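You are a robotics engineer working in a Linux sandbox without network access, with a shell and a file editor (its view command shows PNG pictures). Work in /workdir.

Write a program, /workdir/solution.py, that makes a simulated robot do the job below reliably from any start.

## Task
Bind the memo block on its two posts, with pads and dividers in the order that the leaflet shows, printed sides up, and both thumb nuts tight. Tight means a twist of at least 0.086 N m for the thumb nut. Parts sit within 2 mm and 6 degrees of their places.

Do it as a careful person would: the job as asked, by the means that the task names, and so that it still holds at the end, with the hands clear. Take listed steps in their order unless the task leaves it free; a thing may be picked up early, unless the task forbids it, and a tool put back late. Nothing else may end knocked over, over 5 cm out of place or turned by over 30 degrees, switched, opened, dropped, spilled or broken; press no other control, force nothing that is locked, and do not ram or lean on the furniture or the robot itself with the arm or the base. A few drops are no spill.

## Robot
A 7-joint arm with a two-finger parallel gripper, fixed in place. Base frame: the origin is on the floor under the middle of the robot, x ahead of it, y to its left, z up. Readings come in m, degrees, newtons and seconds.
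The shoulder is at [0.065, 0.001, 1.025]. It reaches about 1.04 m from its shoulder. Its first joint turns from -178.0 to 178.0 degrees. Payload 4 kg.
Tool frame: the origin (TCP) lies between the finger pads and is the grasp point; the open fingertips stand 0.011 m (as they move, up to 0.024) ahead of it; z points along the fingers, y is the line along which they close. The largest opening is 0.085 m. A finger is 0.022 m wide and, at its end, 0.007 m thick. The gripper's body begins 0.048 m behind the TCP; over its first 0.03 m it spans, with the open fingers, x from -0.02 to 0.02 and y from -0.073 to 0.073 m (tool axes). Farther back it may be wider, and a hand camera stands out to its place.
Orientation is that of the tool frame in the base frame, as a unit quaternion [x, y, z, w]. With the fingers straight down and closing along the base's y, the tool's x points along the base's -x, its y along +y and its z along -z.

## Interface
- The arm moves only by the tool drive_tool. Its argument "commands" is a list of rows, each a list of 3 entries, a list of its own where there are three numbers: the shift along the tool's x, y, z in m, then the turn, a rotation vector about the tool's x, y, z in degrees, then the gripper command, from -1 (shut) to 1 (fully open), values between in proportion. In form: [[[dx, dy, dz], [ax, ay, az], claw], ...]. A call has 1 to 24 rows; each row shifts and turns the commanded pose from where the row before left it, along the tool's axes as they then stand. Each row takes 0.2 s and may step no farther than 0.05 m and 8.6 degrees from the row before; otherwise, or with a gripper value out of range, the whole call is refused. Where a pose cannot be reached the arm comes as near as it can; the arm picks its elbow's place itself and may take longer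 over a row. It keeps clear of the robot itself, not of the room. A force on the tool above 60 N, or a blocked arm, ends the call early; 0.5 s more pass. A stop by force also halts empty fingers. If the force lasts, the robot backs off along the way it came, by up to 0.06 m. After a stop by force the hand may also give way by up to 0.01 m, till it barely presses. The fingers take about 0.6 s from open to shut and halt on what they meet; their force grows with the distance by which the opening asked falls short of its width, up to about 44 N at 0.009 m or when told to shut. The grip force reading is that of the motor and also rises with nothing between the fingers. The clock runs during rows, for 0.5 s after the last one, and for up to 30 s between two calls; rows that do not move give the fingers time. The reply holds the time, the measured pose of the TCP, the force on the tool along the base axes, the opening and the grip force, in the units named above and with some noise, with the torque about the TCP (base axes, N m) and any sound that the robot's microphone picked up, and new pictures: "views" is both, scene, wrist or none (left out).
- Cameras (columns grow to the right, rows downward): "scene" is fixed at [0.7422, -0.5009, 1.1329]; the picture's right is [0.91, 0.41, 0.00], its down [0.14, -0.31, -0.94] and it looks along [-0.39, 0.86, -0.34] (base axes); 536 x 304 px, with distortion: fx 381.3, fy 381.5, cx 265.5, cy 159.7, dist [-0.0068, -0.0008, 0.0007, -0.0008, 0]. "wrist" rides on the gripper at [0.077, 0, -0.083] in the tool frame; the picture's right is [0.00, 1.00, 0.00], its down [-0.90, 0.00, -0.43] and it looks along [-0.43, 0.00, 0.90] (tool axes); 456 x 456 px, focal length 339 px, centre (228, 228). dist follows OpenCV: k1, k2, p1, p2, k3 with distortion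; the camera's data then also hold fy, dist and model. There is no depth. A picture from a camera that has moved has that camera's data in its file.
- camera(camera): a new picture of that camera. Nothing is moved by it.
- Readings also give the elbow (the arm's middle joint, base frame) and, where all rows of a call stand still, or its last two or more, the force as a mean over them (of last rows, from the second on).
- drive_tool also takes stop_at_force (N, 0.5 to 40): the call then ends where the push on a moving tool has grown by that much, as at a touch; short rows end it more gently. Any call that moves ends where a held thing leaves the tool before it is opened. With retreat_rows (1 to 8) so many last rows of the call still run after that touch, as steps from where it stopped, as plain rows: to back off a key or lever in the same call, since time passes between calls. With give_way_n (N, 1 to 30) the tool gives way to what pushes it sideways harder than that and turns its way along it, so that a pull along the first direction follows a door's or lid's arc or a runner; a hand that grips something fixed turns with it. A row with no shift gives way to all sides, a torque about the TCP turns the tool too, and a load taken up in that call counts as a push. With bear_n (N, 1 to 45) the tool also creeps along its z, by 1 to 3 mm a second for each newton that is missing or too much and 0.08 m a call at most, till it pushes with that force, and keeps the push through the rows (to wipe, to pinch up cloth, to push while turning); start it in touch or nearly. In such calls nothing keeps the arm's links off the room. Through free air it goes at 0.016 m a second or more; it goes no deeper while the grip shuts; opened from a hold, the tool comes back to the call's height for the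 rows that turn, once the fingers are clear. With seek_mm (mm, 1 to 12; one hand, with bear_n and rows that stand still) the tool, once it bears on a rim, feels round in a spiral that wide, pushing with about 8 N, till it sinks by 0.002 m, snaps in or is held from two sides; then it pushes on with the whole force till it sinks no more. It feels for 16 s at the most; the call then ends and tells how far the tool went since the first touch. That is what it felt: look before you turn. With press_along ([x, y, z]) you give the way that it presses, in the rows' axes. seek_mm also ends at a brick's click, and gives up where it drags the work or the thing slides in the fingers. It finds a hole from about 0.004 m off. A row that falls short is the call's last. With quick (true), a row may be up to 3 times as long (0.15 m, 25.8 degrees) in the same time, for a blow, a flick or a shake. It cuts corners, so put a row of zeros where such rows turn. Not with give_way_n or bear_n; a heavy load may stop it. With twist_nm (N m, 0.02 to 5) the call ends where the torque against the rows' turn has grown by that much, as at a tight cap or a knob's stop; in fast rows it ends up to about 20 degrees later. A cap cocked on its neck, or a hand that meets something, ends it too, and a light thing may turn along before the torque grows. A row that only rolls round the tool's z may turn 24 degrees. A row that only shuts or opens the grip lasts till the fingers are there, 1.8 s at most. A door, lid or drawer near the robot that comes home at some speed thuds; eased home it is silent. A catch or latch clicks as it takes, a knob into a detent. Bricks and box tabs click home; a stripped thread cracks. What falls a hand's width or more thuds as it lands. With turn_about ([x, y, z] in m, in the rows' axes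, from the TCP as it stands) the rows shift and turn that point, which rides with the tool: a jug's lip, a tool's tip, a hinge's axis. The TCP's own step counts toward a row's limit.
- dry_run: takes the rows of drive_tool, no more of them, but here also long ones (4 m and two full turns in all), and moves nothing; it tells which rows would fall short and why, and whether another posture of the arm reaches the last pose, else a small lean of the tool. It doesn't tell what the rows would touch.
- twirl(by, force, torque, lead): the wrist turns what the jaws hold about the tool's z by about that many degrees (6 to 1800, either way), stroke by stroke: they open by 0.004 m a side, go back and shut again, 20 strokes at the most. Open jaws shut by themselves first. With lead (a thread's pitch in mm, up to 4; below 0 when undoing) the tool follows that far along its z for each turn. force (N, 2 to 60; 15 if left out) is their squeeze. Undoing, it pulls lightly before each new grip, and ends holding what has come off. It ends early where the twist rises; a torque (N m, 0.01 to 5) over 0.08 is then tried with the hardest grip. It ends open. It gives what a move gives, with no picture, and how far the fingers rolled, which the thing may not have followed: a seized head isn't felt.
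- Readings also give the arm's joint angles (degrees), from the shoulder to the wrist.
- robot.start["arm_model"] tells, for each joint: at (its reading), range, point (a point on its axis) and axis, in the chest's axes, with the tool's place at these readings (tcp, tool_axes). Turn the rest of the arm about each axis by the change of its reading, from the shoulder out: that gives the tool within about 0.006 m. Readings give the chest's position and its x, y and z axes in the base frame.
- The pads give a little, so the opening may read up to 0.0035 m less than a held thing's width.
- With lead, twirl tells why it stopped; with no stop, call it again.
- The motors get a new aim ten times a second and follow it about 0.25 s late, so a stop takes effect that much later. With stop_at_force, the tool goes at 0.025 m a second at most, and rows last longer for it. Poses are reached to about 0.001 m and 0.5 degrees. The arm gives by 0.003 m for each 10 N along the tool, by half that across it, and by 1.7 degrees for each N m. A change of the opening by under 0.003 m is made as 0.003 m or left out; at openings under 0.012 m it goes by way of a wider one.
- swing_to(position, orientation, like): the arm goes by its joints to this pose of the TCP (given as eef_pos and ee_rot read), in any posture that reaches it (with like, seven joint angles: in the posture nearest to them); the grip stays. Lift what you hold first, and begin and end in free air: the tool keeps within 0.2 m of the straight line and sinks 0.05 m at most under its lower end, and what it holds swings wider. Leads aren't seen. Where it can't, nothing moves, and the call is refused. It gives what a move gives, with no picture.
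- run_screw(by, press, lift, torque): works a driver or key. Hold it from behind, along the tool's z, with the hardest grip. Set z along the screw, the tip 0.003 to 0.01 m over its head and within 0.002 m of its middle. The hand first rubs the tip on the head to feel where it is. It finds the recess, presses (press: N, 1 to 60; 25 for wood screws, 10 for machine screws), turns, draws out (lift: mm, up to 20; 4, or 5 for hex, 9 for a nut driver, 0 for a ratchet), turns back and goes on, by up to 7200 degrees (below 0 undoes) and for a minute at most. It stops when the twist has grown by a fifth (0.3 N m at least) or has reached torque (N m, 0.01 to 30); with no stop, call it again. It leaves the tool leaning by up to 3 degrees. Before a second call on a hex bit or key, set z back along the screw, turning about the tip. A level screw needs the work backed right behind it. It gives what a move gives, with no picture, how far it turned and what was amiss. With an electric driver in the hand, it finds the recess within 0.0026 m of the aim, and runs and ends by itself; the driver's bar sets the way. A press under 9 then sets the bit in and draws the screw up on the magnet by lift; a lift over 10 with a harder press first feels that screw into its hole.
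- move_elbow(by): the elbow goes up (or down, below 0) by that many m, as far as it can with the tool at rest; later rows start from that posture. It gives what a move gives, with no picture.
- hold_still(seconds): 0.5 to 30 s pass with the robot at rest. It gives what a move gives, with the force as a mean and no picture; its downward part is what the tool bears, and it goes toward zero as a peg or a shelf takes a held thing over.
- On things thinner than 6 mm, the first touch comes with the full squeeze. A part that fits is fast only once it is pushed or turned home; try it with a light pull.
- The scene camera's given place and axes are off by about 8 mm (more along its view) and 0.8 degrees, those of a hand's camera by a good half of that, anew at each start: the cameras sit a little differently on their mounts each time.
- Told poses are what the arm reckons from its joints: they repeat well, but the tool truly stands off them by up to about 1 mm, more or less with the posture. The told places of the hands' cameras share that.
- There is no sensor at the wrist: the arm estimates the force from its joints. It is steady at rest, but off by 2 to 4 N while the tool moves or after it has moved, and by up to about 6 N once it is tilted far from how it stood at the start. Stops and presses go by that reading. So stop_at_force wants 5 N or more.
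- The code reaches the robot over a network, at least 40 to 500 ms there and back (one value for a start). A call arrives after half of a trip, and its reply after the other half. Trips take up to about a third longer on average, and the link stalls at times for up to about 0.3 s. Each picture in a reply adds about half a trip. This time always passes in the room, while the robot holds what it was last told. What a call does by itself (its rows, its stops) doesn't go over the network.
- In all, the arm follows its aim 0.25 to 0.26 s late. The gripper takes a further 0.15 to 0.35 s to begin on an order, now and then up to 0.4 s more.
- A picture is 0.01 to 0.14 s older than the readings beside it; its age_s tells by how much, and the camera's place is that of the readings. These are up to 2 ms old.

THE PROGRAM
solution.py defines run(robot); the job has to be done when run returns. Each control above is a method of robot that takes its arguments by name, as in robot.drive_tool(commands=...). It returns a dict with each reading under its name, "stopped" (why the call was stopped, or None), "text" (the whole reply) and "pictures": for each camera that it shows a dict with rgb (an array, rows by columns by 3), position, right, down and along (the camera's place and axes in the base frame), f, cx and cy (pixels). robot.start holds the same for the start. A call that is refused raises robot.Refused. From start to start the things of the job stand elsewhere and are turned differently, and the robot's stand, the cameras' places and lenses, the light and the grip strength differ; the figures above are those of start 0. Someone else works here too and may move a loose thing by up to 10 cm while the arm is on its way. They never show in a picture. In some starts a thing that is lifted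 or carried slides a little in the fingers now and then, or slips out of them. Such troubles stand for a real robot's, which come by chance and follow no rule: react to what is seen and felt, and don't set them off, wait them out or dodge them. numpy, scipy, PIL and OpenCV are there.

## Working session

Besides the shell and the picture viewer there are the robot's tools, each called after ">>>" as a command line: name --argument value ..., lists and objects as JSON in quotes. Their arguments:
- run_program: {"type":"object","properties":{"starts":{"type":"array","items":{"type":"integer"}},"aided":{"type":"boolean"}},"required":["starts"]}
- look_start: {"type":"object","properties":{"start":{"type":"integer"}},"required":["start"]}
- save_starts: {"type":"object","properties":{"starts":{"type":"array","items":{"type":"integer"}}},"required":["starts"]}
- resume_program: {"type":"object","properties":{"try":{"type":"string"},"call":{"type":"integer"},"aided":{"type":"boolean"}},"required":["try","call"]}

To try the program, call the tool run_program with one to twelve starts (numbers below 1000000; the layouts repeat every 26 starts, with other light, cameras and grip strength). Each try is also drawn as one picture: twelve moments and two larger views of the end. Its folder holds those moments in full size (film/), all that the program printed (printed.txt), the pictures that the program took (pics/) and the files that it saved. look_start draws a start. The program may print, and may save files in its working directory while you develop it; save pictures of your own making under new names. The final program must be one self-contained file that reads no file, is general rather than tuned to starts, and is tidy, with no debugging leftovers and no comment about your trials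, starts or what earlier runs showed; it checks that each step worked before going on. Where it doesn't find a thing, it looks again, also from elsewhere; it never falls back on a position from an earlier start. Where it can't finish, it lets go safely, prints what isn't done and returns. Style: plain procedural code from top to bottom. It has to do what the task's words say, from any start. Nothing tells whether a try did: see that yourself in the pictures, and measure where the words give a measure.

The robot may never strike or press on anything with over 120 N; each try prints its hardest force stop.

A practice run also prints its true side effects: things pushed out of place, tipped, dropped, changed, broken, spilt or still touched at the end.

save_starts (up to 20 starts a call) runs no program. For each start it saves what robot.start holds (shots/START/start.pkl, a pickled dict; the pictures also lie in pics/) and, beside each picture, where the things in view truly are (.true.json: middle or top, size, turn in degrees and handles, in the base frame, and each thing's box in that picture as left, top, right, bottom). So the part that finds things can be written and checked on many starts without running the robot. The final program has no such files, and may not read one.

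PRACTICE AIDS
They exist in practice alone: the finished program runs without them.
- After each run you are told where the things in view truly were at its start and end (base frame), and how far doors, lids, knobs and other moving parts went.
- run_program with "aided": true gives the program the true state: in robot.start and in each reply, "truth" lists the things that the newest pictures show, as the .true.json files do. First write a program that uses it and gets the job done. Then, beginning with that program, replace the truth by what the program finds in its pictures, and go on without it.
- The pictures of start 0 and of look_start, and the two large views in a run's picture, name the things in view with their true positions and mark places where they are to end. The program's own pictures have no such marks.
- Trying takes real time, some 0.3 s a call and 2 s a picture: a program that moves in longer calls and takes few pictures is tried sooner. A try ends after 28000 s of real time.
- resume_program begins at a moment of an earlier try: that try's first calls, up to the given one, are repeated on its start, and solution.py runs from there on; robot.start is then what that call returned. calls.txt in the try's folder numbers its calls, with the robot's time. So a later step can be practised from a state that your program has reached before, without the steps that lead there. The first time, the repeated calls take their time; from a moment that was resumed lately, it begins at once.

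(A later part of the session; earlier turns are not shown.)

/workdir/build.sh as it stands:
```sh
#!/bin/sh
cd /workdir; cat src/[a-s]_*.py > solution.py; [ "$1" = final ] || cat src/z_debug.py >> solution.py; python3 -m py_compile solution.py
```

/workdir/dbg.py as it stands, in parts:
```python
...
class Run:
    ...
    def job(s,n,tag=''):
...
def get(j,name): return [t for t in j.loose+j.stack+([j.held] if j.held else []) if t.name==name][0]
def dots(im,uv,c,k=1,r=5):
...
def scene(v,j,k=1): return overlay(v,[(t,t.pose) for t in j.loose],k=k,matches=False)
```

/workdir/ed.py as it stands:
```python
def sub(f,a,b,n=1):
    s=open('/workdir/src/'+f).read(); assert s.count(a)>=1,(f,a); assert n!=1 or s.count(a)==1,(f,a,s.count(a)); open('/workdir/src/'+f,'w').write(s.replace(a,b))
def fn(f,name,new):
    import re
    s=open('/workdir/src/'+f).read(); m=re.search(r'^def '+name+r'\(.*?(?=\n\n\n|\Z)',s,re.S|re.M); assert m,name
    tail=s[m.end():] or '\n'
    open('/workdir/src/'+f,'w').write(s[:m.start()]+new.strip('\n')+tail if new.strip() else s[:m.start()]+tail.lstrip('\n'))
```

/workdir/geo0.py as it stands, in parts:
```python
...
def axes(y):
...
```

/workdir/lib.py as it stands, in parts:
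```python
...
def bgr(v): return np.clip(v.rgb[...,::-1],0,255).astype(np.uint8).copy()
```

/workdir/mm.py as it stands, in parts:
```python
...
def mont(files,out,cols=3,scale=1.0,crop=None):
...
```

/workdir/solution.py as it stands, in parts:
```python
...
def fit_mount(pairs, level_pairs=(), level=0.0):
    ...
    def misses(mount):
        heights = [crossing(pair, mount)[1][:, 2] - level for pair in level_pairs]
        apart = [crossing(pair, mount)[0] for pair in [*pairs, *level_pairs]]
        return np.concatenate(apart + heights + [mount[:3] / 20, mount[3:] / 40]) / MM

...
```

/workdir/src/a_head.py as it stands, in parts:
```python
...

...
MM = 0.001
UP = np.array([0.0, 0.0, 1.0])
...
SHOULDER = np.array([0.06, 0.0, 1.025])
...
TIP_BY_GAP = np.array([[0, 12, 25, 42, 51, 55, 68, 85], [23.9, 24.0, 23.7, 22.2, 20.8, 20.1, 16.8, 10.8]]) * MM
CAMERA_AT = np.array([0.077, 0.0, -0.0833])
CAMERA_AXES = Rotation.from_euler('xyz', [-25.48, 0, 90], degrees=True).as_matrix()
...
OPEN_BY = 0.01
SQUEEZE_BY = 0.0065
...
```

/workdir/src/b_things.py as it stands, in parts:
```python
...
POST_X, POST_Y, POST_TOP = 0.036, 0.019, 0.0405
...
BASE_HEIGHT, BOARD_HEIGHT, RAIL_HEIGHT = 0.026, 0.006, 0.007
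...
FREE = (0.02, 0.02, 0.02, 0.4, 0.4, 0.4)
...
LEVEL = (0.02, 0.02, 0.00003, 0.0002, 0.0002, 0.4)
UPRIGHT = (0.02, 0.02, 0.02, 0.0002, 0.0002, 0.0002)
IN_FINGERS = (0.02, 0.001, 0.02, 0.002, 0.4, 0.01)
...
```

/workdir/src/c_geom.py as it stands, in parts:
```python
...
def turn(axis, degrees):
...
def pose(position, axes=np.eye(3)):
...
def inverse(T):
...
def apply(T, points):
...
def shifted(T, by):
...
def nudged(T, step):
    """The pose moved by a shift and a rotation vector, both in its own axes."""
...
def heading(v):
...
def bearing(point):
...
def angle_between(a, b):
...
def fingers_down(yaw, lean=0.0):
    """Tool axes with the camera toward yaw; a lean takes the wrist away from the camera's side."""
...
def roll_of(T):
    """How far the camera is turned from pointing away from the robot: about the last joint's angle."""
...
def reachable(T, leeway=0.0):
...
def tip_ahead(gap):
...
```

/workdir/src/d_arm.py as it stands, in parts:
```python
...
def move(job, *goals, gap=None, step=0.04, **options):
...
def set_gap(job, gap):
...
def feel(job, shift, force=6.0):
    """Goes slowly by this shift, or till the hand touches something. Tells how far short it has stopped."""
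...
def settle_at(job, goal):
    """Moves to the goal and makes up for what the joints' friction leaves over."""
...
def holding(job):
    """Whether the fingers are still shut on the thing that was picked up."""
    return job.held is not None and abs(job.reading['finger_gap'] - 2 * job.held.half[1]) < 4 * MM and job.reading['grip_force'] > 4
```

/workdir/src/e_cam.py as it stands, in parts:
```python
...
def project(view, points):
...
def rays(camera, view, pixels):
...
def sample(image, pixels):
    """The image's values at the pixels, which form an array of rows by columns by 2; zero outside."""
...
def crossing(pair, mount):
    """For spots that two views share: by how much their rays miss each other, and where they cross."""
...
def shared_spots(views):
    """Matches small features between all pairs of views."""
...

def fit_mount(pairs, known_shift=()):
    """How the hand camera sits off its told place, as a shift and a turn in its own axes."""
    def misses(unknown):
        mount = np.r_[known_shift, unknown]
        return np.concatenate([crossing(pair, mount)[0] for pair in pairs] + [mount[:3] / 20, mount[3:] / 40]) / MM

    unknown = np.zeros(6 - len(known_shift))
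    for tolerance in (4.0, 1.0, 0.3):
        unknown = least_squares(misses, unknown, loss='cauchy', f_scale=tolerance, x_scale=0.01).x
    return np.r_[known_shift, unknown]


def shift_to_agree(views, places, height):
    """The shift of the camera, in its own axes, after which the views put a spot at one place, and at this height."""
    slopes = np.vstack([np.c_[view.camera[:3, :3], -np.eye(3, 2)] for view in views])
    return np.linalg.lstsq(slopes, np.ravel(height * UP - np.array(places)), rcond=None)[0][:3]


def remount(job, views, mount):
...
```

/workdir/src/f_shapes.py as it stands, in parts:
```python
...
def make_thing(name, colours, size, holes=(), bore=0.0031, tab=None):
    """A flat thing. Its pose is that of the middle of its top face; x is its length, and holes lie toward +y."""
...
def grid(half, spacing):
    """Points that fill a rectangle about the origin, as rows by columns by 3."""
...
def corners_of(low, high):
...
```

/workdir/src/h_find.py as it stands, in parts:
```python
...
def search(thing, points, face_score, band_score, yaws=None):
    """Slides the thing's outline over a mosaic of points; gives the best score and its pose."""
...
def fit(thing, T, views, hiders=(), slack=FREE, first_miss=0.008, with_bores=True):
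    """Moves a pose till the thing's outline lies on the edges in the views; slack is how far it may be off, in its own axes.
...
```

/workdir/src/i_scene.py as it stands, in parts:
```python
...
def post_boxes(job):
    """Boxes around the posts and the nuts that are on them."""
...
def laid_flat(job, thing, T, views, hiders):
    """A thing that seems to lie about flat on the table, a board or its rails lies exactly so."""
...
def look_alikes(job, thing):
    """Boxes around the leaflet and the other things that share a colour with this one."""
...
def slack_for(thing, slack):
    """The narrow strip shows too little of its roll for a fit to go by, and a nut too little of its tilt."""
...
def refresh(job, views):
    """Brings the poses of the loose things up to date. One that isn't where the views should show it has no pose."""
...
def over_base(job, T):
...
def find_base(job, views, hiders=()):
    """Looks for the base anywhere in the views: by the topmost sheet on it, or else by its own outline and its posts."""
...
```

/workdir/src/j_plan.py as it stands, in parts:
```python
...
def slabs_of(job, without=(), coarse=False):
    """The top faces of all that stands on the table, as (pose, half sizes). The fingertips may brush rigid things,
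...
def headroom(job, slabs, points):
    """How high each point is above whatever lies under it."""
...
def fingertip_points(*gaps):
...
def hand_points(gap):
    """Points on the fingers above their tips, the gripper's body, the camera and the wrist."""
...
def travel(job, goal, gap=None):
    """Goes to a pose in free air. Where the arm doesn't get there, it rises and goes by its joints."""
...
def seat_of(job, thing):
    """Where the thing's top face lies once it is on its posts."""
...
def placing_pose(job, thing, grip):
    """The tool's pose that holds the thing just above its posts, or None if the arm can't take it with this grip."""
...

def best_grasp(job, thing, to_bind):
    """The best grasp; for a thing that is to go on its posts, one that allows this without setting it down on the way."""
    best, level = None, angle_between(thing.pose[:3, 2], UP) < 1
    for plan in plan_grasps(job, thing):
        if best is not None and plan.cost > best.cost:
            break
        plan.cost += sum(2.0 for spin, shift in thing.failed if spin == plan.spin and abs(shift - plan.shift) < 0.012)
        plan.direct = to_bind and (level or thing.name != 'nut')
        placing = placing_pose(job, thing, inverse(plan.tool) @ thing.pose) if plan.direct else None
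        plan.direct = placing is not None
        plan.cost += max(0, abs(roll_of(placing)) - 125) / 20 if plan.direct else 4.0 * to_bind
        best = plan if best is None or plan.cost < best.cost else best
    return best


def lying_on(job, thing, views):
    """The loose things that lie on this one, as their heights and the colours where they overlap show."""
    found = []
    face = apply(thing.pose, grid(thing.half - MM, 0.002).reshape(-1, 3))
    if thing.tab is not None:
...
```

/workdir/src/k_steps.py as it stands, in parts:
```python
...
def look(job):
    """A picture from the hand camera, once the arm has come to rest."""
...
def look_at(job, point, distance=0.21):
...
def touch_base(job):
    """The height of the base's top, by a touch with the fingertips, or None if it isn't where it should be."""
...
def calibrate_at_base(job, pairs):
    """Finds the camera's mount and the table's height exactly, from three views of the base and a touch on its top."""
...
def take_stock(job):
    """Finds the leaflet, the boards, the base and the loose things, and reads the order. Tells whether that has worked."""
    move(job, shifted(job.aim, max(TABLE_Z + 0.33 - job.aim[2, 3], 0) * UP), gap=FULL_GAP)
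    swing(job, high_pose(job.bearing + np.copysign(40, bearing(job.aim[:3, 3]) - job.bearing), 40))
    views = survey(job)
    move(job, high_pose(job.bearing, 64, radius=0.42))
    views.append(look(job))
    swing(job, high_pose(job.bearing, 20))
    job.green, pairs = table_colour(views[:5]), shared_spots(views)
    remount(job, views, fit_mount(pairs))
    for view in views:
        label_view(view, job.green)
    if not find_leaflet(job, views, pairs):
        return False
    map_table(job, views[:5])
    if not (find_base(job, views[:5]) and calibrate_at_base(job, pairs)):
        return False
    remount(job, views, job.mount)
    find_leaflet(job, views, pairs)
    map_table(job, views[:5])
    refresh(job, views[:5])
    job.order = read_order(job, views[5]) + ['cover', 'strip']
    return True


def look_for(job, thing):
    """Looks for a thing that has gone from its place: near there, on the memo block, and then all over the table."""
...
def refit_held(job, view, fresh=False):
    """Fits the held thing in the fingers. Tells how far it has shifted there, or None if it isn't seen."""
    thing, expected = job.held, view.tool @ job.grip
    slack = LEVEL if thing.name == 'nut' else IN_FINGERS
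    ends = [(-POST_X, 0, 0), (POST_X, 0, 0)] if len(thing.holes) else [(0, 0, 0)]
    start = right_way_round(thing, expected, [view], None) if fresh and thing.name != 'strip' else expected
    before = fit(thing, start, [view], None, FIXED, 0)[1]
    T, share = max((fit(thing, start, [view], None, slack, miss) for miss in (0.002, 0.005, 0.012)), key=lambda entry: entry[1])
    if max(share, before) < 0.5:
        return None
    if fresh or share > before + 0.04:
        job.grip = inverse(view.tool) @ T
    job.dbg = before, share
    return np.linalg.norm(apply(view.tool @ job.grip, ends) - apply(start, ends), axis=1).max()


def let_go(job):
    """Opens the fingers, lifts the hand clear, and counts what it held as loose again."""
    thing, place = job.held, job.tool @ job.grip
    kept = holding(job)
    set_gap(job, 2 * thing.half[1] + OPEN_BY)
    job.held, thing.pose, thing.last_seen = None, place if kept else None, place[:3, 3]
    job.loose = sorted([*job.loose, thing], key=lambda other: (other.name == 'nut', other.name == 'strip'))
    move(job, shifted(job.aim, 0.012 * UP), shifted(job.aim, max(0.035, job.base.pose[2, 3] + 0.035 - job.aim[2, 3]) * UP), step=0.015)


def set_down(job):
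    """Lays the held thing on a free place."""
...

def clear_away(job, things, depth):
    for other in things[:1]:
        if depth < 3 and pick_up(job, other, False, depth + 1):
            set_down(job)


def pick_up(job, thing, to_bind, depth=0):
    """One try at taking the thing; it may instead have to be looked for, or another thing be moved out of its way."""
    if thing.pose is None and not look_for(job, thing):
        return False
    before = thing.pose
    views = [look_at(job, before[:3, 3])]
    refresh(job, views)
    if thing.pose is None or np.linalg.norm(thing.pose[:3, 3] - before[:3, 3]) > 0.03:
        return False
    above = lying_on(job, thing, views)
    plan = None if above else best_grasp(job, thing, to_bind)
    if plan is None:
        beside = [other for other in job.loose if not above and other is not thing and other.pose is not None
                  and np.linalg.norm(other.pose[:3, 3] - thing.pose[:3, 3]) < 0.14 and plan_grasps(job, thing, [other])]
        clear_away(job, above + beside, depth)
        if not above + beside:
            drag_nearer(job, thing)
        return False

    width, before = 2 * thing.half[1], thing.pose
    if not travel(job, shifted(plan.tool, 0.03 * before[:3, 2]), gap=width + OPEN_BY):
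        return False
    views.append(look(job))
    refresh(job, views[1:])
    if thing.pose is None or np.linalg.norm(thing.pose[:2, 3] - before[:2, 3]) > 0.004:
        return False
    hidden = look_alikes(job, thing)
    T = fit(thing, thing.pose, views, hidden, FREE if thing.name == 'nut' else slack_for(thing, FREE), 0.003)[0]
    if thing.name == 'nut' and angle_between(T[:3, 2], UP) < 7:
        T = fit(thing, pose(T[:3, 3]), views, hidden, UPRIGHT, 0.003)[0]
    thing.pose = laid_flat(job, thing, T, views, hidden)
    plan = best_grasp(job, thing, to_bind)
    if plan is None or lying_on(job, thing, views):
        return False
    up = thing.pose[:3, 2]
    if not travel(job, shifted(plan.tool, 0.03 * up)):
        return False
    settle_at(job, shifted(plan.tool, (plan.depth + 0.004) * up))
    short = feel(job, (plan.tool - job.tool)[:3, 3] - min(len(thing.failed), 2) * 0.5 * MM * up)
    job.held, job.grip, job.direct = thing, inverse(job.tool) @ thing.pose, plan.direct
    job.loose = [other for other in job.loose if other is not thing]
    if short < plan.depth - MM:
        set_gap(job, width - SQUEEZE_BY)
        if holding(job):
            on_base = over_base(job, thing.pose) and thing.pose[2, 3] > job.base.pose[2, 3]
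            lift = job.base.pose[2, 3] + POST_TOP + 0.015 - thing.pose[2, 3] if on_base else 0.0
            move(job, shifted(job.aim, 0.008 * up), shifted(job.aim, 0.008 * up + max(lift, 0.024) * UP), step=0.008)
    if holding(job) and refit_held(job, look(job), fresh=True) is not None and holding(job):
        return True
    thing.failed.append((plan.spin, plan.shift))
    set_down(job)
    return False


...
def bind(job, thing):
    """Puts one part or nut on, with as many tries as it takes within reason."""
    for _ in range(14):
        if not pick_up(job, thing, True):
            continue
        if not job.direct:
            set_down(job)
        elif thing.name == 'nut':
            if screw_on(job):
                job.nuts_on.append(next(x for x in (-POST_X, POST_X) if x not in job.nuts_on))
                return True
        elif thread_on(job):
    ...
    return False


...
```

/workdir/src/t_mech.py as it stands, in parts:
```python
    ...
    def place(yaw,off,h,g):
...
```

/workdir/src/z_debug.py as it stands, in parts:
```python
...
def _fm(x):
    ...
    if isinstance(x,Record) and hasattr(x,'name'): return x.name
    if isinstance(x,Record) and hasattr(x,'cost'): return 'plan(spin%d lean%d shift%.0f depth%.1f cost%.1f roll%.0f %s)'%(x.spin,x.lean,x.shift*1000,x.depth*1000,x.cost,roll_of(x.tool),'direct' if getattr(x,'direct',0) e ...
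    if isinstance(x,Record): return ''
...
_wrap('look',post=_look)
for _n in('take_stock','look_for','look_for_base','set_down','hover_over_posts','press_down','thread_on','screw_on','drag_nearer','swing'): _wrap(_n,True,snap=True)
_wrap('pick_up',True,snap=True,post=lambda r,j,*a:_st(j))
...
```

View /workdir/tmp/m.png

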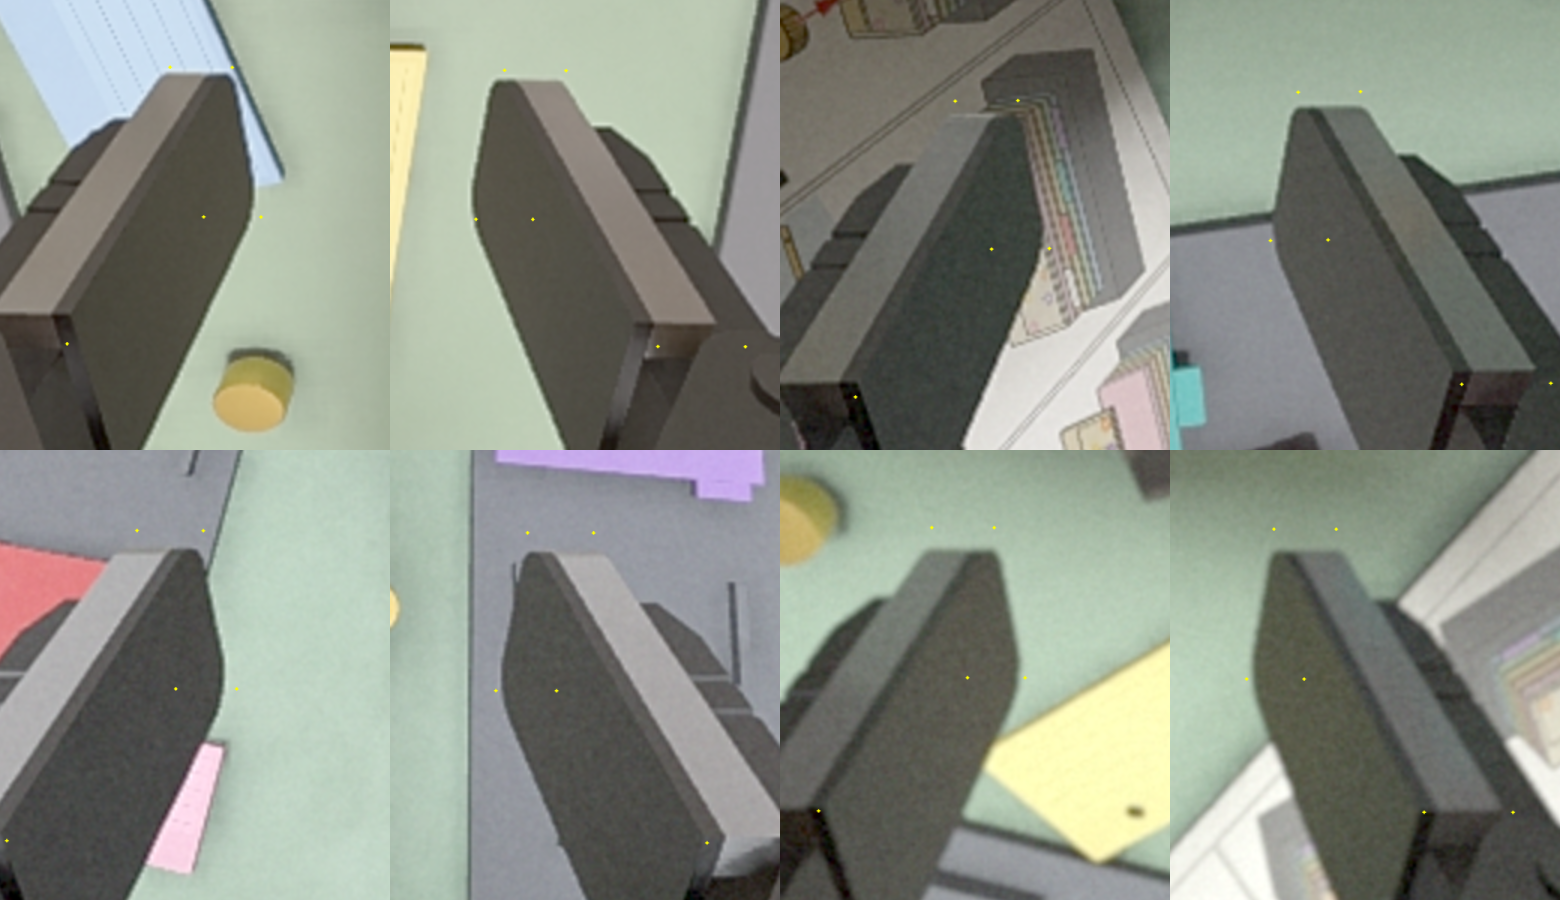

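```bash
cd /workdir && python3 - <<'E'
from ed import *
fn('e_cam.py','fit_mount','''
def find_fingertips(views):
    """The two open fingertips in the camera's told axes, and the rays along which the views show them."""
    view, shifts = views[0], grid((20, 20), 0.2)[..., :2].reshape(201, 201, 2)
    edges = np.mean([np.linalg.norm(np.gradient(v.rgb, axis=(0, 1)), axis=(0, 3)) ** 0.5 for v in views], axis=0)
    outline = np.vstack([np.linspace(start, end, 8) for start, end in FINGERTIP_EDGES])
    tips, seen = [], []
    for side in (-1, 1):
        points = apply(view.tool, (outline + (0, view.gap / 2, tip_ahead(view.gap))) * (1, side, 1))
        score = sum(sample(edges, pixel + shifts) for pixel in project(view, points))
        tips.append(points.mean(axis=0))
        seen.append(project(view, tips[-1]) + shifts.reshape(-1, 2)[np.argmax(score)])
    return apply(inverse(view.told), tips), rays(np.eye(4), view, np.array(seen))


def fit_mount(views, pairs):
    """How the hand camera sits off its told place, as a shift and a turn in its own axes.
    The shared spots tell the turn, and with that the fingertips tell the shift."""
    def mount_with(turned):
        across = [np.eye(3) - np.outer(ray, ray) for ray in Rotation.from_rotvec(turned).apply(sights)]
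        return np.r_[np.linalg.solve(sum(across), across[0] @ tips[0] + across[1] @ tips[1]), turned]

    def misses(turned):
        mount = mount_with(turned)
        return np.concatenate([crossing(pair, mount)[0] for pair in pairs] + [turned / 40]) / MM

    mount = np.zeros(6)
    for tolerance in (4.0, 1.0, 0.3):
        tips, sights = find_fingertips(views)
        mount = mount_with(least_squares(misses, mount[3:], loss='cauchy', f_scale=tolerance, x_scale=0.01).x)
        for view in views:
            view.camera = nudged(view.told, mount)
    return mount
''')
fn('e_cam.py','shift_to_agree',''); fn('e_cam.py','remount','')
sub('a_head.py',"CAMERA_AT =","FINGERTIP_EDGES = np.array([[(-6, 0, 0), (6, 0, 0)], [(10, 1, -1), (10, 6, -1)], [(-11, 0, -7), (-11, 0, -20)]]) * MM\nCAMERA_AT =")
E
cat > tmp/fin.py <<'E'
from dbg import *
import re,mm,dbg,lib
def ev(E,show=False,names='022_start118 022_start129 021_start104 021_start107 021_start108 022_start105 022_start123'.split()):
  lib.FINGERTIP_EDGES=np.array(E)*MM; ims=[]; res=[]
  for name in names:
    r=Run(name); L=open(r.d+'/log.txt').read(); n0=int(re.search(r'v(\d+) +calibrate_at_base.*?-> True',L)[1])-9
    j=r.job(n0+9); old=j.mount.copy(); j.base=make_thing('base', ['grey', 'white', 'cream'], (0.1391, 0.0734, BASE_HEIGHT)); j.base.pose=r.job(n0+9).base.pose
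    V=[r.view(n0+n,j) for n in range(1,10)]; pairs=shared_spots(V[:6])
    for v in V: v.camera=v.told
    j.mount=fit_mount(V[:6],pairs)
    for v in V: v.camera=nudged(v.told,j.mount)
    found=[fit(j.base,j.base.pose,[v],(),LEVEL)[0] for v in V[6:]]
    A=np.vstack([np.c_[v.tool[:2,:2],-np.eye(2)] for v in V[6:]]); xy=np.linalg.lstsq(A,-np.ravel([T[:2,3] for T in found]),rcond=None)[0][:2]*1000
    dz=[];hy=[]
    for tag,n,_ in r.S['snaps']:
        if tag.startswith('is_seated') and len(dz)<4:
            k=r.job(n,'is_seated'); p=get(k,tag.split()[1]); k.mount=j.mount; v=r.view(n+1,k); seat=seat_of(k,p); dz.append((fit(p,seat,[v],post_boxes(k),FREE,with_bores=False)[0]-seat)[2,3]*1000)
        if tag.startswith('refit_held') and len(hy)<6:
            k=r.job(n,'refit_held'); k.mount=j.mount; v=r.view(n,k); hy.append((inverse(v.tool)@fit(k.held,v.tool@k.grip,[v],None,IN_FINGERS,.005)[0])[1,3]*1000)
    print(name,'old',old[:3]*1000,'new',j.mount[:3]*1000,np.degrees(j.mount[3:]),'dz',np.array(dz),'y %.2f'%np.mean(hy),'toolxy',xy); res.append((np.mean(dz),np.mean(hy),*xy))
    if show:
        v=V[0]; k=4; im=cv2.resize(np.mean([bgr(w) for w in V[:6]],0).astype(np.uint8),None,fx=k,fy=k,interpolation=cv2.INTER_CUBIC)
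        o=np.vstack([np.linspace(a,b,8) for a,b in lib.FINGERTIP_EDGES])
        for s in (-1,1): dots(im,project(v,apply(v.tool,(o+(0,v.gap/2,tip_ahead(v.gap)))*(1,s,1))),(0,255,255),k,9)
        ims.append(np.hstack([im[260*k:410*k,50*k:130*k],im[260*k:410*k,330*k:410*k]]))
  print('mean',np.mean(res,0),'sd',np.std(res,0))
  if show: mm.mont(ims[:3],'tmp/m.png',3,.8)
if __name__=='__main__': ev([[(-6, 0, 0), (6, 0, 0)], [(10, 1, -1), (10, 6, -1)], [(-11, 0, -7), (-11, 0, -20)]],True)
E
python3 - < tmp/fin.py
```

```text
022_start118 old [ 1.03  0.14 -1.86] new [ 1.83  1.66 -3.16] [ 0.34  0.25 -0.26] dz [-0.11 -0.27 -0.01 -0.16] y -0.04 toolxy [-0.69 -0.65]
022_start129 old [-2.4  -0.14  0.99] new [-2.33  0.38  0.37] [-0.14  0.58 -0.18] dz [ 0.26 -0.72 -0.19  0.1 ] y 0.02 toolxy [-0.34 -0.07]
021_start104 old [ 0.54 -3.22 -0.41] new [ 0.72 -3.34 -0.14] [-0.5   0.16  0.61] dz [-0.56 -0.13 -0.57 -0.55] y -0.03 toolxy [ 0.35 -0.34]
021_start107 old [1.63 0.23 5.68] new [ 2.03 -1.11  7.44] [-0.82  0.08 -0.17] dz [-1.48 -1.96 -1.21 -1.68] y 0.03 toolxy [ 1.82 -0.24]
021_start108 old [ 0.59 -4.44  5.17] new [ 0.76 -4.61  5.25] [-0.14  0.25  0.31] dz [-0.87 -1.32  0.16] y 0.15 toolxy [ 0.07 -0.23]
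022_start105 old [ 3.1  -0.57 -0.91] new [ 3.07 -1.53 -0.49] [-0.22  0.11 -0.11] dz [-0.13 -0.72 -0.48 -1.26] y 0.13 toolxy [0.4  0.24]
022_start123 old [ 1.54 -4.27  0.34] new [ 2.03 -5.51  1.03] [-0.44  0.4   0.31] dz [-0.2  -0.28] y 0.00 toolxy [ 0.71 -0.41]
mean [-0.55  0.04  0.33 -0.24] sd [0.47 0.07 0.75 0.26]
```

View /workdir/tmp/m.png

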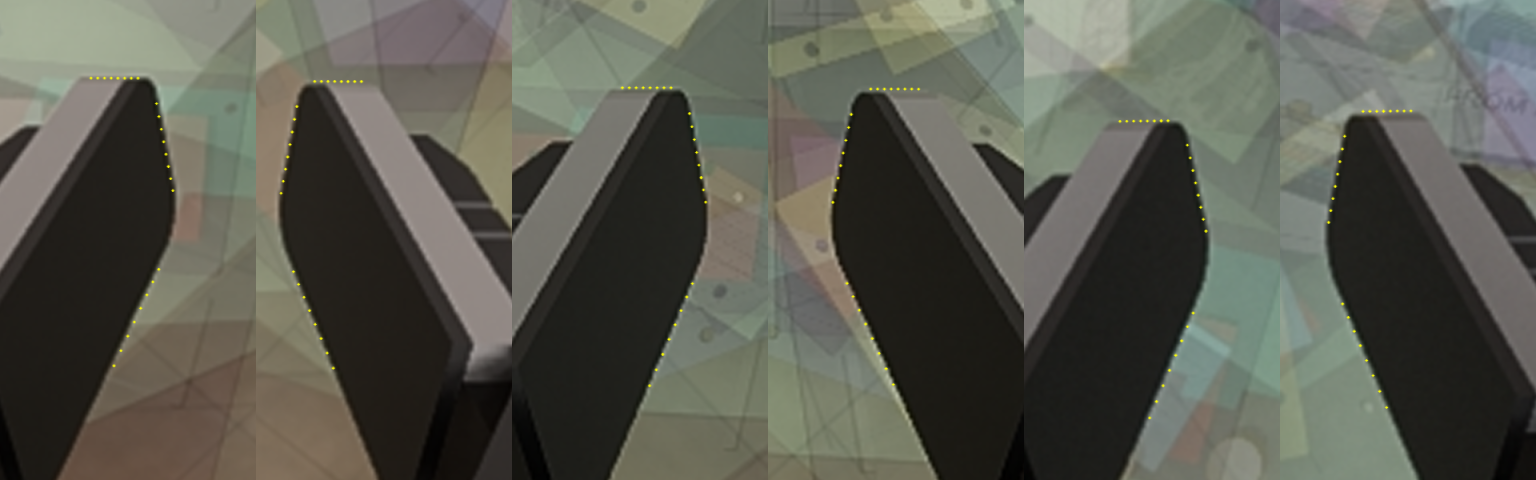

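```bash
cd /workdir && cat > tmp/a.py <<'E'
import sys; sys.path.insert(0,'tmp')
from fin import *
for E in ([[(-6, 0, 0), (6, 0, 0)], [(9.6, 1, -1.2), (9.6, 6, -1.2)], [(-11, 0, -7), (-11, 0, -20)]],
          [[(-6, 0, 0), (6, 0, 0)], [(9.6, 0.5, -1.2), (9.6, 3, -1.2)], [(-11, 0, -7), (-11, 0, -20)]],
          [[(-6, 0, 0), (6, 0, 0)], [(-11, 0, -7), (-11, 0, -20)]]): ev(E,len(E)==3,'021_start107 021_start108 022_start105 022_start118 022_start129 021_start104 022_start123'.split())
E
python3 - < tmp/a.py | cut -c5-13,39-
```

```text
start107 [ 2.06 -0.74  7.22] [-0.71  0.08 -0.17] dz [-1.2  -1.67 -0.93 -1.4 ] y 0.06 toolxy [ 1.78 -0.29]
start108 ew [ 0.78 -4.23  5.13] [-0.08  0.25  0.32] dz [-0.7  -1.16  0.34] y 0.17 toolxy [ 0.22 -0.26]
start105 ew [ 3.04 -1.22 -0.6 ] [-0.17  0.11 -0.11] dz [ 0.04 -0.55 -0.3  -1.11] y 0.10 toolxy [0.52 0.22]
start118 ew [ 1.81  2.15 -3.35] [ 0.43  0.25 -0.26] dz [0.16 0.01 0.26 0.12] y -0.05 toolxy [-0.59 -0.61]
start129 ew [-2.33  0.57  0.36] [-0.13  0.58 -0.18] dz [ 0.3  -0.68 -0.15  0.14] y 0.02 toolxy [-0.18 -0.08]
start104 ew [ 0.76 -2.83 -0.38] [-0.41  0.15  0.6 ] dz [-0.24  0.19 -0.25 -0.23] y -0.02 toolxy [ 0.5  -0.32]
start123 ew [ 2.01 -5.11  0.9 ] [-0.37  0.41  0.31] dz [-0.   -0.09] y 0.01 toolxy [ 0.84 -0.41]
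 [-0.35  4 0.07 0.7  0.24]
start107 [ 2.05 -0.69  7.12] [-0.67  0.09 -0.17] dz [-1.1  -1.58 -0.83 -1.29] y 0.06 toolxy [ 1.66 -0.28]
start108 ew [ 0.77 -4.36  5.12] [-0.08  0.25  0.32] dz [-0.7  -1.17  0.33] y 0.15 toolxy [ 0.08 -0.24]
start105 ew [ 3.04 -1.45 -0.51] [-0.21  0.11 -0.11] dz [-0.1  -0.68 -0.43 -1.26] y 0.11 toolxy [0.45 0.25]
start118 ew [ 1.8   2.09 -3.4 ] [ 0.44  0.25 -0.26] dz [0.2  0.04 0.3  0.16] y -0.06 toolxy [-0.7  -0.61]
start129 ew [-2.32  0.53  0.37] [-0.13  0.58 -0.18] dz [ 0.29 -0.69 -0.16  0.13] y 0.03 toolxy [-0.21 -0.08]
start104 ew [ 0.73 -2.93 -0.38] [-0.4   0.15  0.6 ] dz [-0.26  0.18 -0.27 -0.24] y -0.04 toolxy [ 0.38 -0.3 ]
start123 ew [ 2.03 -5.37  1.04] [-0.44  0.41  0.31] dz [-0.18 -0.26] y 0.01 toolxy [ 0.85 -0.41]
 [-0.38  2 0.07 0.7  0.25]
start107 [ 2.04 -0.39  7.08] [-0.64  0.09 -0.17] dz [-1.   -1.48 -0.73 -1.2 ] y 0.05 toolxy [ 2.1  -0.25]
start108 ew [ 0.77 -3.89  5.04] [-0.03  0.25  0.32] dz [-0.55 -1.01  0.49] y 0.16 toolxy [ 0.37 -0.27]
start105 ew [ 3.01 -1.03 -0.59] [-0.16  0.11 -0.11] dz [ 0.07 -0.54 -0.28 -1.1 ] y 0.08 toolxy [0.68 0.21]
start118 ew [ 1.81  2.38 -3.47] [ 0.48  0.25 -0.26] dz [0.32 0.17 0.42 0.28] y -0.05 toolxy [-0.57 -0.6 ]
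start129 ew [-2.36  0.89  0.16] [-0.05  0.58 -0.18] dz [ 0.56 -0.42  0.12  0.4 ] y 0.00 toolxy [-0.18 -0.09]
start104 ew [ 0.78 -2.5  -0.59] [-0.32  0.14  0.59] dz [0.02 0.46 0.   0.03] y -0.01 toolxy [ 0.82 -0.31]
start123 ew [ 1.97 -4.87  0.85] [-0.35  0.42  0.32] dz [ 0.08 -0.  ] y -0.02 toolxy [ 0.97 -0.38]
 [-0.18  6 0.07 0.8  0.23]
```

View /workdir/tmp/m.png

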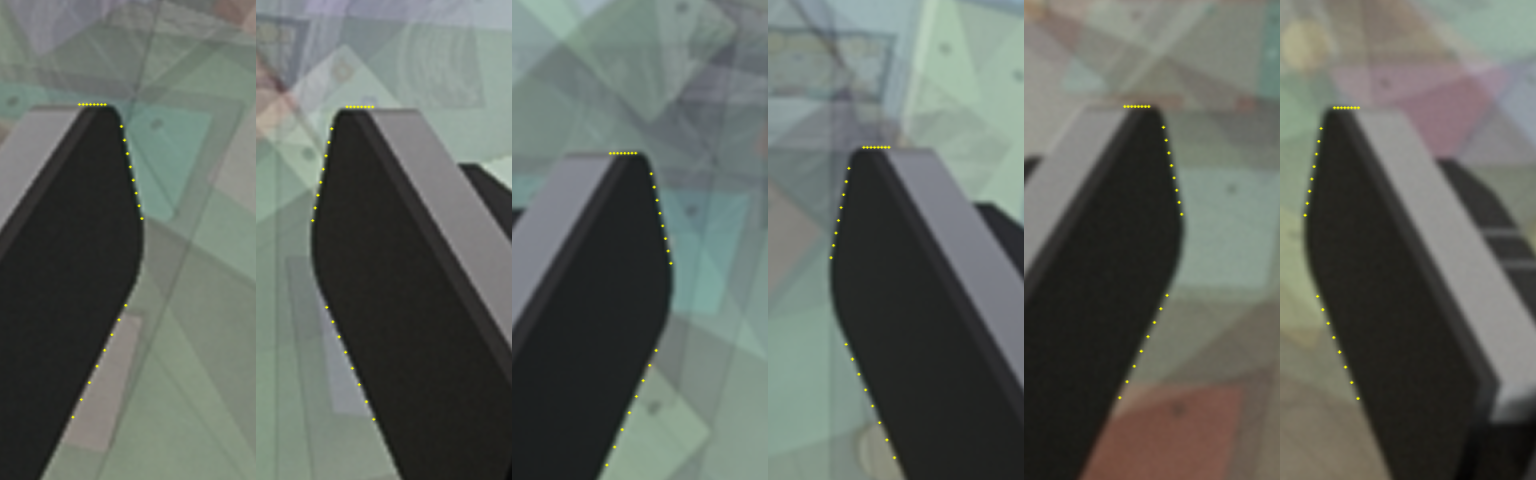

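```bash
cd /workdir && python3 - <<'E'
from ed import *
sub('a_head.py',"[(10, 1, -1), (10, 6, -1)]","[(9.5, 0.5, -1.2), (9.5, 3, -1.2)]")
sub('e_cam.py',"def fit_mount(views, pairs):","def fit_mount(views, pairs, level_pairs=(), level=0.0):")
sub('e_cam.py','''The shared spots tell the turn, and with that the fingertips tell the shift."""''','''The shared spots tell the turn, and with that the fingertips tell the shift. Spots of level pairs lie at that height."""''')
sub('e_cam.py','''        return np.concatenate([crossing(pair, mount)[0] for pair in pairs] + [turned / 40]) / MM''','''        heights = [crossing(pair, mount)[1][:, 2] - level for pair in level_pairs]
        apart = [crossing(pair, mount)[0] for pair in [*pairs, *level_pairs]]
        return np.concatenate(apart + heights + [turned / 40]) / MM''')
fn('k_steps.py','calibrate_at_base','''
def calibrate_at_base(job, earlier, pairs):
    """Finds the camera's mount and the table's height exactly, from three views of the base and a touch on its top."""
    middle, views = job.base.pose[:3, 3], []
    for yaw in (-110, 0, 110):
        travel(job, pose(middle + 0.11 * UP, fingers_down(bearing(middle) + yaw)))
        views.append(look(job))
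    found = [job.base.pose for view in views if find_base(job, [view])]
    level = touch_base(job) if len(found) == 3 and np.ptp(found, axis=0).max() < 0.05 else None
    if level is None:
        return False
    top = grid(job.base.half, 0.018).reshape(-1, 3)
    pixels = [project(view, apply(fit(job.base, T, [view], (), UNCALIBRATED)[0], top)) for T, view in zip(found, views)]
    level_pairs = [Record(a=views[i], b=views[i - 1], at_a=pixels[i], at_b=pixels[i - 1]) for i in range(3)]
    job.table_z, job.mount = level - BASE_HEIGHT, fit_mount(earlier + views, pairs, level_pairs, level)
    return find_base(job, views)
''')
sub('b_things.py',"UPRIGHT =","UNCALIBRATED = (0.02, 0.02, 0.02, 0.003, 0.003, 0.1)\nUPRIGHT =")
sub('k_steps.py',"remount(job, views, fit_mount(pairs))","job.mount = fit_mount(views, pairs)")
sub('k_steps.py',"    remount(job, views, job.mount)\n","")
sub('k_steps.py',"calibrate_at_base(job, pairs)):","calibrate_at_base(job, views, pairs)):")
s=open('tmp/fin.py').read()
s=s.replace("    for v in V: v.camera=nudged(v.told,j.mount)\n","""    for v in V: v.camera=nudged(v.told,j.mount)
    views=V[6:]; found=[j.base.pose for v in views if find_base(j,[v])]; top=grid(j.base.half,SP).reshape(-1,3)
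    px=[project(view, apply(fit(j.base, T, [view], (), UNCALIBRATED)[0], top)) for T, view in zip(found, views)]
    j.mount=fit_mount(V,pairs,[Record(a=views[i], b=views[i - 1], at_a=px[i], at_b=px[i - 1]) for i in range(3)],j.table_z+BASE_HEIGHT)
""").replace("def ev(E,","def ev(E,SP,")
open('tmp/fin.py','w').write(s)
E
cat > tmp/a.py <<'E'
import sys; sys.path.insert(0,'tmp')
from fin import *
for SP in (.035,.018): ev([[(-6, 0, 0), (6, 0, 0)], [(9.5, 0.5, -1.2), (9.5, 3, -1.2)], [(-11, 0, -7), (-11, 0, -20)]],SP)
E
python3 - < tmp/a.py | cut -c1-13,39-
```

```text
022_start118 ew [ 2.    1.58 -3.24] [ 0.15  0.16 -0.33] dz [-0.05 -0.21  0.05 -0.09] y -0.05 toolxy [-0.   -0.43]
022_start129 ew [-2.33  0.65  0.17] [-0.1   0.57 -0.19] dz [ 0.5  -0.48  0.05  0.34] y 0.01 toolxy [-0.25 -0.08]
021_start104 ew [ 0.96 -2.46 -0.7 ] [-0.16  0.05  0.54] dz [0.12 0.55 0.09 0.12] y -0.01 toolxy [-0.2  -0.14]
021_start107 [2.13 0.97 6.63] [ 0.23  0.05 -0.2 ] dz [-0.34 -0.8  -0.08 -0.51] y 0.07 toolxy [-0.3  -0.13]
021_start108 ew [ 0.89 -4.06  5.04] [0.04 0.19 0.28] dz [-0.59 -1.05  0.44] y 0.16 toolxy [-0.1  -0.14]
022_start105 ew [ 3.   -1.08 -0.59] [-0.06  0.14 -0.09] dz [ 0.07 -0.54 -0.3  -1.11] y 0.11 toolxy [0.24 0.19]
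022_start123 ew [ 2.22 -4.63  0.72] [-0.07  0.3   0.25] dz [0.21 0.13] y -0.01 toolxy [ 0.13 -0.18]
mean [-0.13  8 0.07 0.19 0.17]
022_start118 ew [ 2.16  1.46 -3.21] [ 0.1   0.06 -0.41] dz [-0.09 -0.26  0.01 -0.13] y -0.09 toolxy [ 0.05 -0.18]
022_start129 ew [-2.32  0.71  0.17] [-0.08  0.57 -0.19] dz [ 0.52 -0.45  0.08  0.36] y 0.02 toolxy [-0.25 -0.07]
021_start104 ew [ 1.   -2.44 -0.61] [-0.15  0.01  0.51] dz [0.05 0.48 0.01 0.04] y -0.05 toolxy [-0.22 -0.  ]
021_start107 [2.14 1.05 6.53] [ 0.28  0.02 -0.22] dz [-0.21 -0.68  0.04 -0.39] y 0.03 toolxy [-0.45 -0.04]
021_start108 ew [ 1.   -4.01  5.03] [0.07 0.12 0.23] dz [-0.56 -1.03  0.46] y 0.14 toolxy [-0.15  0.02]
022_start105 ew [ 2.96 -1.02 -0.61] [-0.03  0.16 -0.07] dz [ 0.08 -0.54 -0.28 -1.09] y 0.11 toolxy [0.18 0.15]
022_start123 ew [ 2.28 -4.58  0.71] [-0.04  0.26  0.23] dz [0.23 0.16] y -0.02 toolxy [ 0.09 -0.09]
mean [-0.11  5 0.08 0.21 0.09]
```

```bash
cd /workdir && ./build.sh; cat > tmp/a.py <<'E'
from dbg import *
import mm,re
ims=[]
for name,t in (('022_start105','orange'),('022_start129','orange'),('022_start123','green'),('022_start118','teal')):
    r=Run(name); L=open(r.d+'/log.txt').read(); n=int(re.search(r'v(\d+) +best_grasp %s -> None'%t,L)[1])
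    j=r.job(n,'best_grasp'); v=r.view(n,j); im=scene(v,j,1); T=get(j,t).pose; print(name,n,T[:3,3],'x',T[:3,0],'y',T[:3,1],'r',np.linalg.norm((T[:3,3]-SHOULDER)[:2]),'bearing',bearing(T[:3,3]),heading(T[:3,0]))
    for S,h in slabs_of(j): 
        if h[0]==.004: dots(im,project(v,apply(S,corners_of((-h[0],-h[1],0),(h[0],h[1],0)))),(0,0,255),1,8)
    ims.append(im)
mm.mont(ims,'tmp/m.png',4,.85)
E
python3 - < tmp/a.py
```

```text
022_start105 57 [0.33 0.78 0.75] x [ 0.97 -0.19 -0.12] y [ 0.18  0.98 -0.05] r 0.8240829567227346 bearing 70.8782549979477 -10.89585076945158
022_start129 63 [0.26 0.74 0.75] x [-0.93  0.36  0.08] y [-0.34 -0.92  0.18] r 0.7695781430012291 bearing 74.96311178691991 158.65586080632943
022_start123 33 [0.07 0.45 0.76] x [-0.36  0.93  0.08] y [-0.91 -0.33 -0.26] r 0.44837739549768035 bearing 89.10954130070662 111.45875192844076
022_start118 151 [0.59 0.42 0.78] x [ 0.69 -0.73  0.  ] y [ 0.73  0.69 -0.01] r 0.6781796320943801 bearing 38.63428650203603 -46.62647115904597
```

View /workdir/tmp/m.png

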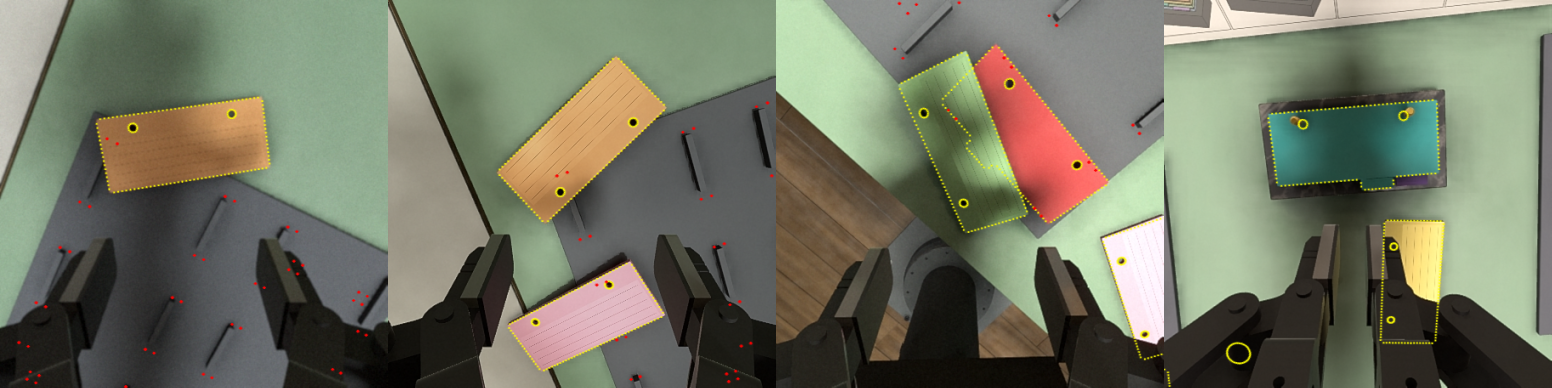

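```bash
cd /workdir && python3 - <<'E'
from ed import *
fn('j_plan.py','plan_grasps','''
def plan_grasps(job, thing, without=(), skew=0.0, roll=0.0):
    """The ways to take the thing across its width. A leaning fingertip bites even on a thin edge.
    Skew and roll turn the fingers from square to the thing's sides, about its normal and about its length."""
    is_nut, slabs, square = thing.name == 'nut', slabs_of(job, [thing, *without]), skew == roll == 0
    slant, drop = abs(np.tan(np.radians(skew))), thing.half[1] * abs(np.sin(np.radians(roll)))
    width = 2 * thing.half[1] * np.hypot(1, slant) + 0.012 * slant
    tips, hand = fingertip_points(width + OPEN_BY, width + OPEN_BY / 2, width), hand_points(width + OPEN_BY)
    wanted, least = (0.0095, 0.005) if is_nut else (0.0055, 0.0013 if square else 0.0005)
    shifts = np.array([0.0]) if is_nut else np.arange(-0.048, 0.049, 0.004) * (1 - 0.6 * slant)
    plans = []
    for spin in range(0, 360, 15 if is_nut else 180):
        frame = thing.pose @ pose(np.zeros(3), turn('x', roll) @ turn('z', spin + skew))
        for lean in (0, 15, 25, 35, 45) if is_nut else (14, 22, 30, 38, 46, 54):
            axes, up = fingers_down(0, lean), frame[:3, 2]
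            bite = axes @ (-0.011, 0, tip_ahead(width))
            first = frame @ pose(-(bite + drop) * UP - (axes @ (0, 0, 0.016) if is_nut else bite + (0.005, 0, 0)) * (1, 0, 0), axes)
            moves = shifts[:, None, None] * thing.pose[:3, 0] - wanted * up
            lack = np.maximum(-headroom(job, slabs, apply(first, tips) + moves).min(axis=1),
                              0.003 - headroom(job, slabs, apply(first, hand) + moves).min(axis=1))
            for shift, depth in zip(shifts, wanted - np.maximum(lack, 0) * up[2]):
                T = shifted(first, shift * thing.pose[:3, 0] - depth * up)
                on_tab = thing.tab is not None and abs(shift + 0.002 * frame[:3, 0] @ thing.pose[:3, 0] - thing.tab) < 0.024 + 0.026 * slant
                if depth > least and not on_tab and reachable(T) and reachable(shifted(T, 0.03 * up)):
                    cost = (abs(shift) / 0.03 + lean / 20 + max(0, wanted - 0.0015 - depth) / MM + (abs(skew) + abs(roll)) / 12
                            + max(0, abs(roll_of(T)) - 125) / 20 + abs(roll_of(T)) / 300)
                    plans.append(Record(tool=T, up=up, width=width, depth=depth, cost=cost, square=square, spin=spin, lean=lean, shift=shift,
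                                        skew=skew, roll=roll))
    return plans
''')
fn('j_plan.py','best_grasp','''
def best_grasp(job, thing, to_bind):
    """The best grasp; for a thing that is to go on its posts, one that allows this without setting it down on the way."""
    plans, slope = plan_grasps(job, thing), np.degrees(np.arcsin(thing.pose[2, 1]))
    if thing.name != 'nut' and (len(thing.failed) > 1 or all(plan.depth < 0.002 for plan in plans)):
        ways = [(skew, -roll) for skew in (0, -12, 12, -20, 20, -28, 28) for roll in np.arange(0, slope * 1.1, np.copysign(4, slope)).tolist() or [0]]
        plans += [plan for skew, roll in ways[1:] for plan in plan_grasps(job, thing, (), skew, roll)]
    best, level = None, angle_between(thing.pose[:3, 2], UP) < 1
    for plan in sorted(plans, key=lambda plan: plan.cost):
        if best is not None and plan.cost > best.cost:
            break
        plan.cost += sum(2.0 for old in thing.failed if old.spin == plan.spin and abs(old.shift - plan.shift) < 0.012 and old.square == plan.square)
        plan.direct = to_bind and plan.square and (level or thing.name != 'nut')
        placing = placing_pose(job, thing, inverse(plan.tool) @ thing.pose) if plan.direct else None
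        plan.direct = placing is not None
        plan.cost += max(0, abs(roll_of(placing)) - 125) / 20 if plan.direct else 4.0 * to_bind
        best = plan if best is None or plan.cost < best.cost else best
    return best
''')
sub('d_arm.py',"abs(job.reading['finger_gap'] - 2 * job.held.half[1]) < 4 * MM","-4 * MM < job.reading['finger_gap'] - 2 * job.held.half[1] < 0.02")
sub('k_steps.py',"set_gap(job, 2 * thing.half[1] + OPEN_BY)\n    job.held,","set_gap(job, max(2 * thing.half[1], job.reading['finger_gap']) + OPEN_BY)\n    job.held,")
sub('k_steps.py',"slack = LEVEL if thing.name == 'nut' else IN_FINGERS","slack = LEVEL if thing.name == 'nut' else IN_FINGERS if job.grasp.square else slack_for(thing, FREE)")
fn('k_steps.py','clear_away','''
def clear_away(job, thing, depth):
    """Moves a thing that is in the way to a free place. Tells whether it has been moved."""
    taken = depth < 3 and pick_up(job, thing, False, depth + 1)
    if taken:
        set_down(job)
    return taken
''')
fn('k_steps.py','pick_up','''
def pick_up(job, thing, to_bind, depth=0):
    """One try at taking the thing; it may instead have to be looked for, or another thing be moved out of its way."""
    if thing.pose is None and not look_for(job, thing):
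        return False
    before = thing.pose
    views = [look_at(job, before[:3, 3])]
    refresh(job, views)
    if thing.pose is None or np.linalg.norm(thing.pose[:3, 3] - before[:3, 3]) > 0.03:
        return False
    for other in lying_on(job, thing, views)[:1]:
        clear_away(job, other, depth)
        return False
    plan, before = best_grasp(job, thing, to_bind), thing.pose
    if plan is None or not plan.square:
        beside = [other for other in job.loose if other is not thing and other.pose is not None
                  and np.linalg.norm(other.pose[:3, 3] - before[:3, 3]) < 0.14 and plan_grasps(job, thing, [other])
                  and not any(top is thing for top in lying_on(job, other, views))]
        if beside and clear_away(job, beside[0], depth) or plan is None:
            return False

    if not travel(job, shifted(plan.tool, 0.03 * plan.up), gap=plan.width + OPEN_BY):
        return False
    views.append(look(job))
    refresh(job, views[1:])
    if thing.pose is None or np.linalg.norm(thing.pose[:2, 3] - before[:2, 3]) > 0.004:
        return False
    hidden = look_alikes(job, thing)
    T = fit(thing, thing.pose, views, hidden, FREE if thing.name == 'nut' else slack_for(thing, FREE), 0.003)[0]
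    if thing.name == 'nut' and angle_between(T[:3, 2], UP) < 7:
        T = fit(thing, pose(T[:3, 3]), views, hidden, UPRIGHT, 0.003)[0]
    thing.pose = laid_flat(job, thing, T, views, hidden)
    plan = best_grasp(job, thing, to_bind)
    return plan is not None and not lying_on(job, thing, views) and grasp(job, thing, plan)


def grasp(job, thing, plan):
    """Takes the thing as planned and lifts it. Tells whether it is then seen in the fingers."""
    if not travel(job, shifted(plan.tool, 0.03 * plan.up), gap=plan.width + OPEN_BY):
        return False
    settle_at(job, shifted(plan.tool, (plan.depth + 0.004) * plan.up))
    short = feel(job, (plan.tool - job.tool)[:3, 3] - min(len(thing.failed), 2) * 0.5 * MM * plan.up)
    job.held, job.grip, job.grasp = thing, inverse(job.tool) @ thing.pose, plan
    job.loose = [other for other in job.loose if other is not thing]
    if short < max(plan.depth - MM, 1.5 * MM):
        set_gap(job, 2 * thing.half[1] - SQUEEZE_BY)
        if holding(job):
            on_base = over_base(job, thing.pose) and thing.pose[2, 3] > job.base.pose[2, 3]
            lift = job.base.pose[2, 3] + POST_TOP + 0.015 - thing.pose[2, 3] if on_base else 0.0
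            move(job, shifted(job.aim, 0.008 * plan.up), shifted(job.aim, 0.008 * plan.up + max(lift, 0.024) * UP), step=0.008)
    if holding(job) and refit_held(job, look(job), fresh=True) is not None and holding(job):
        return True
    thing.failed.append(plan)
    set_down(job)
    return False
''')
fn('k_steps.py','drag_nearer','')
sub('k_steps.py',"if not job.direct:","if not job.grasp.direct:")
sub('k_steps.py',"    if max(share, before) < 0.5:\n        return None","    if max(share, before) < 0.5:\n        return None")
sub('z_debug.py',"'drag_nearer',","")
sub('z_debug.py',"'plan(spin%d lean%d shift%.0f depth%.1f cost%.1f roll%.0f %s)'%(x.spin,","'plan(%sspin%d lean%d shift%.0f depth%.1f cost%.1f roll%.0f %s)'%('' if x.square else 'skew%d/%d '%(x.skew,x.roll),x.spin,")
E
cat > tmp/a.py <<'E'
from dbg import *
import mm,re
for name,t in (('022_start105','orange'),('022_start129','orange'),('022_start123','green'),('021_start108','teal'),('022_start118','teal')):
    r=Run(name); L=open(r.d+'/log.txt').read(); n=int(re.search(r'v(\d+) +best_grasp %s -> None'%t,L)[1])
    j=r.job(n,'best_grasp'); th=get(j,t); th.failed=[]; t0=time.time(); p=best_grasp(j,th,True); print(name,round(time.time()-t0,1),p and {k:np.round(v,4) for k,v in vars(p).items() if k not in('tool','up')})
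E
python3 - < tmp/a.py | sed 's/np.float64//g; s/np.int64//g'; ./build.sh
```

```text
Traceback (most recent call last):
  File "<stdin>", line 5, in <module>
numpy._core._exceptions._UFuncOutputCastingError: Cannot cast ufunc 'multiply' output from dtype('float64') to dtype('bool') with casting rule 'same_kind'
```

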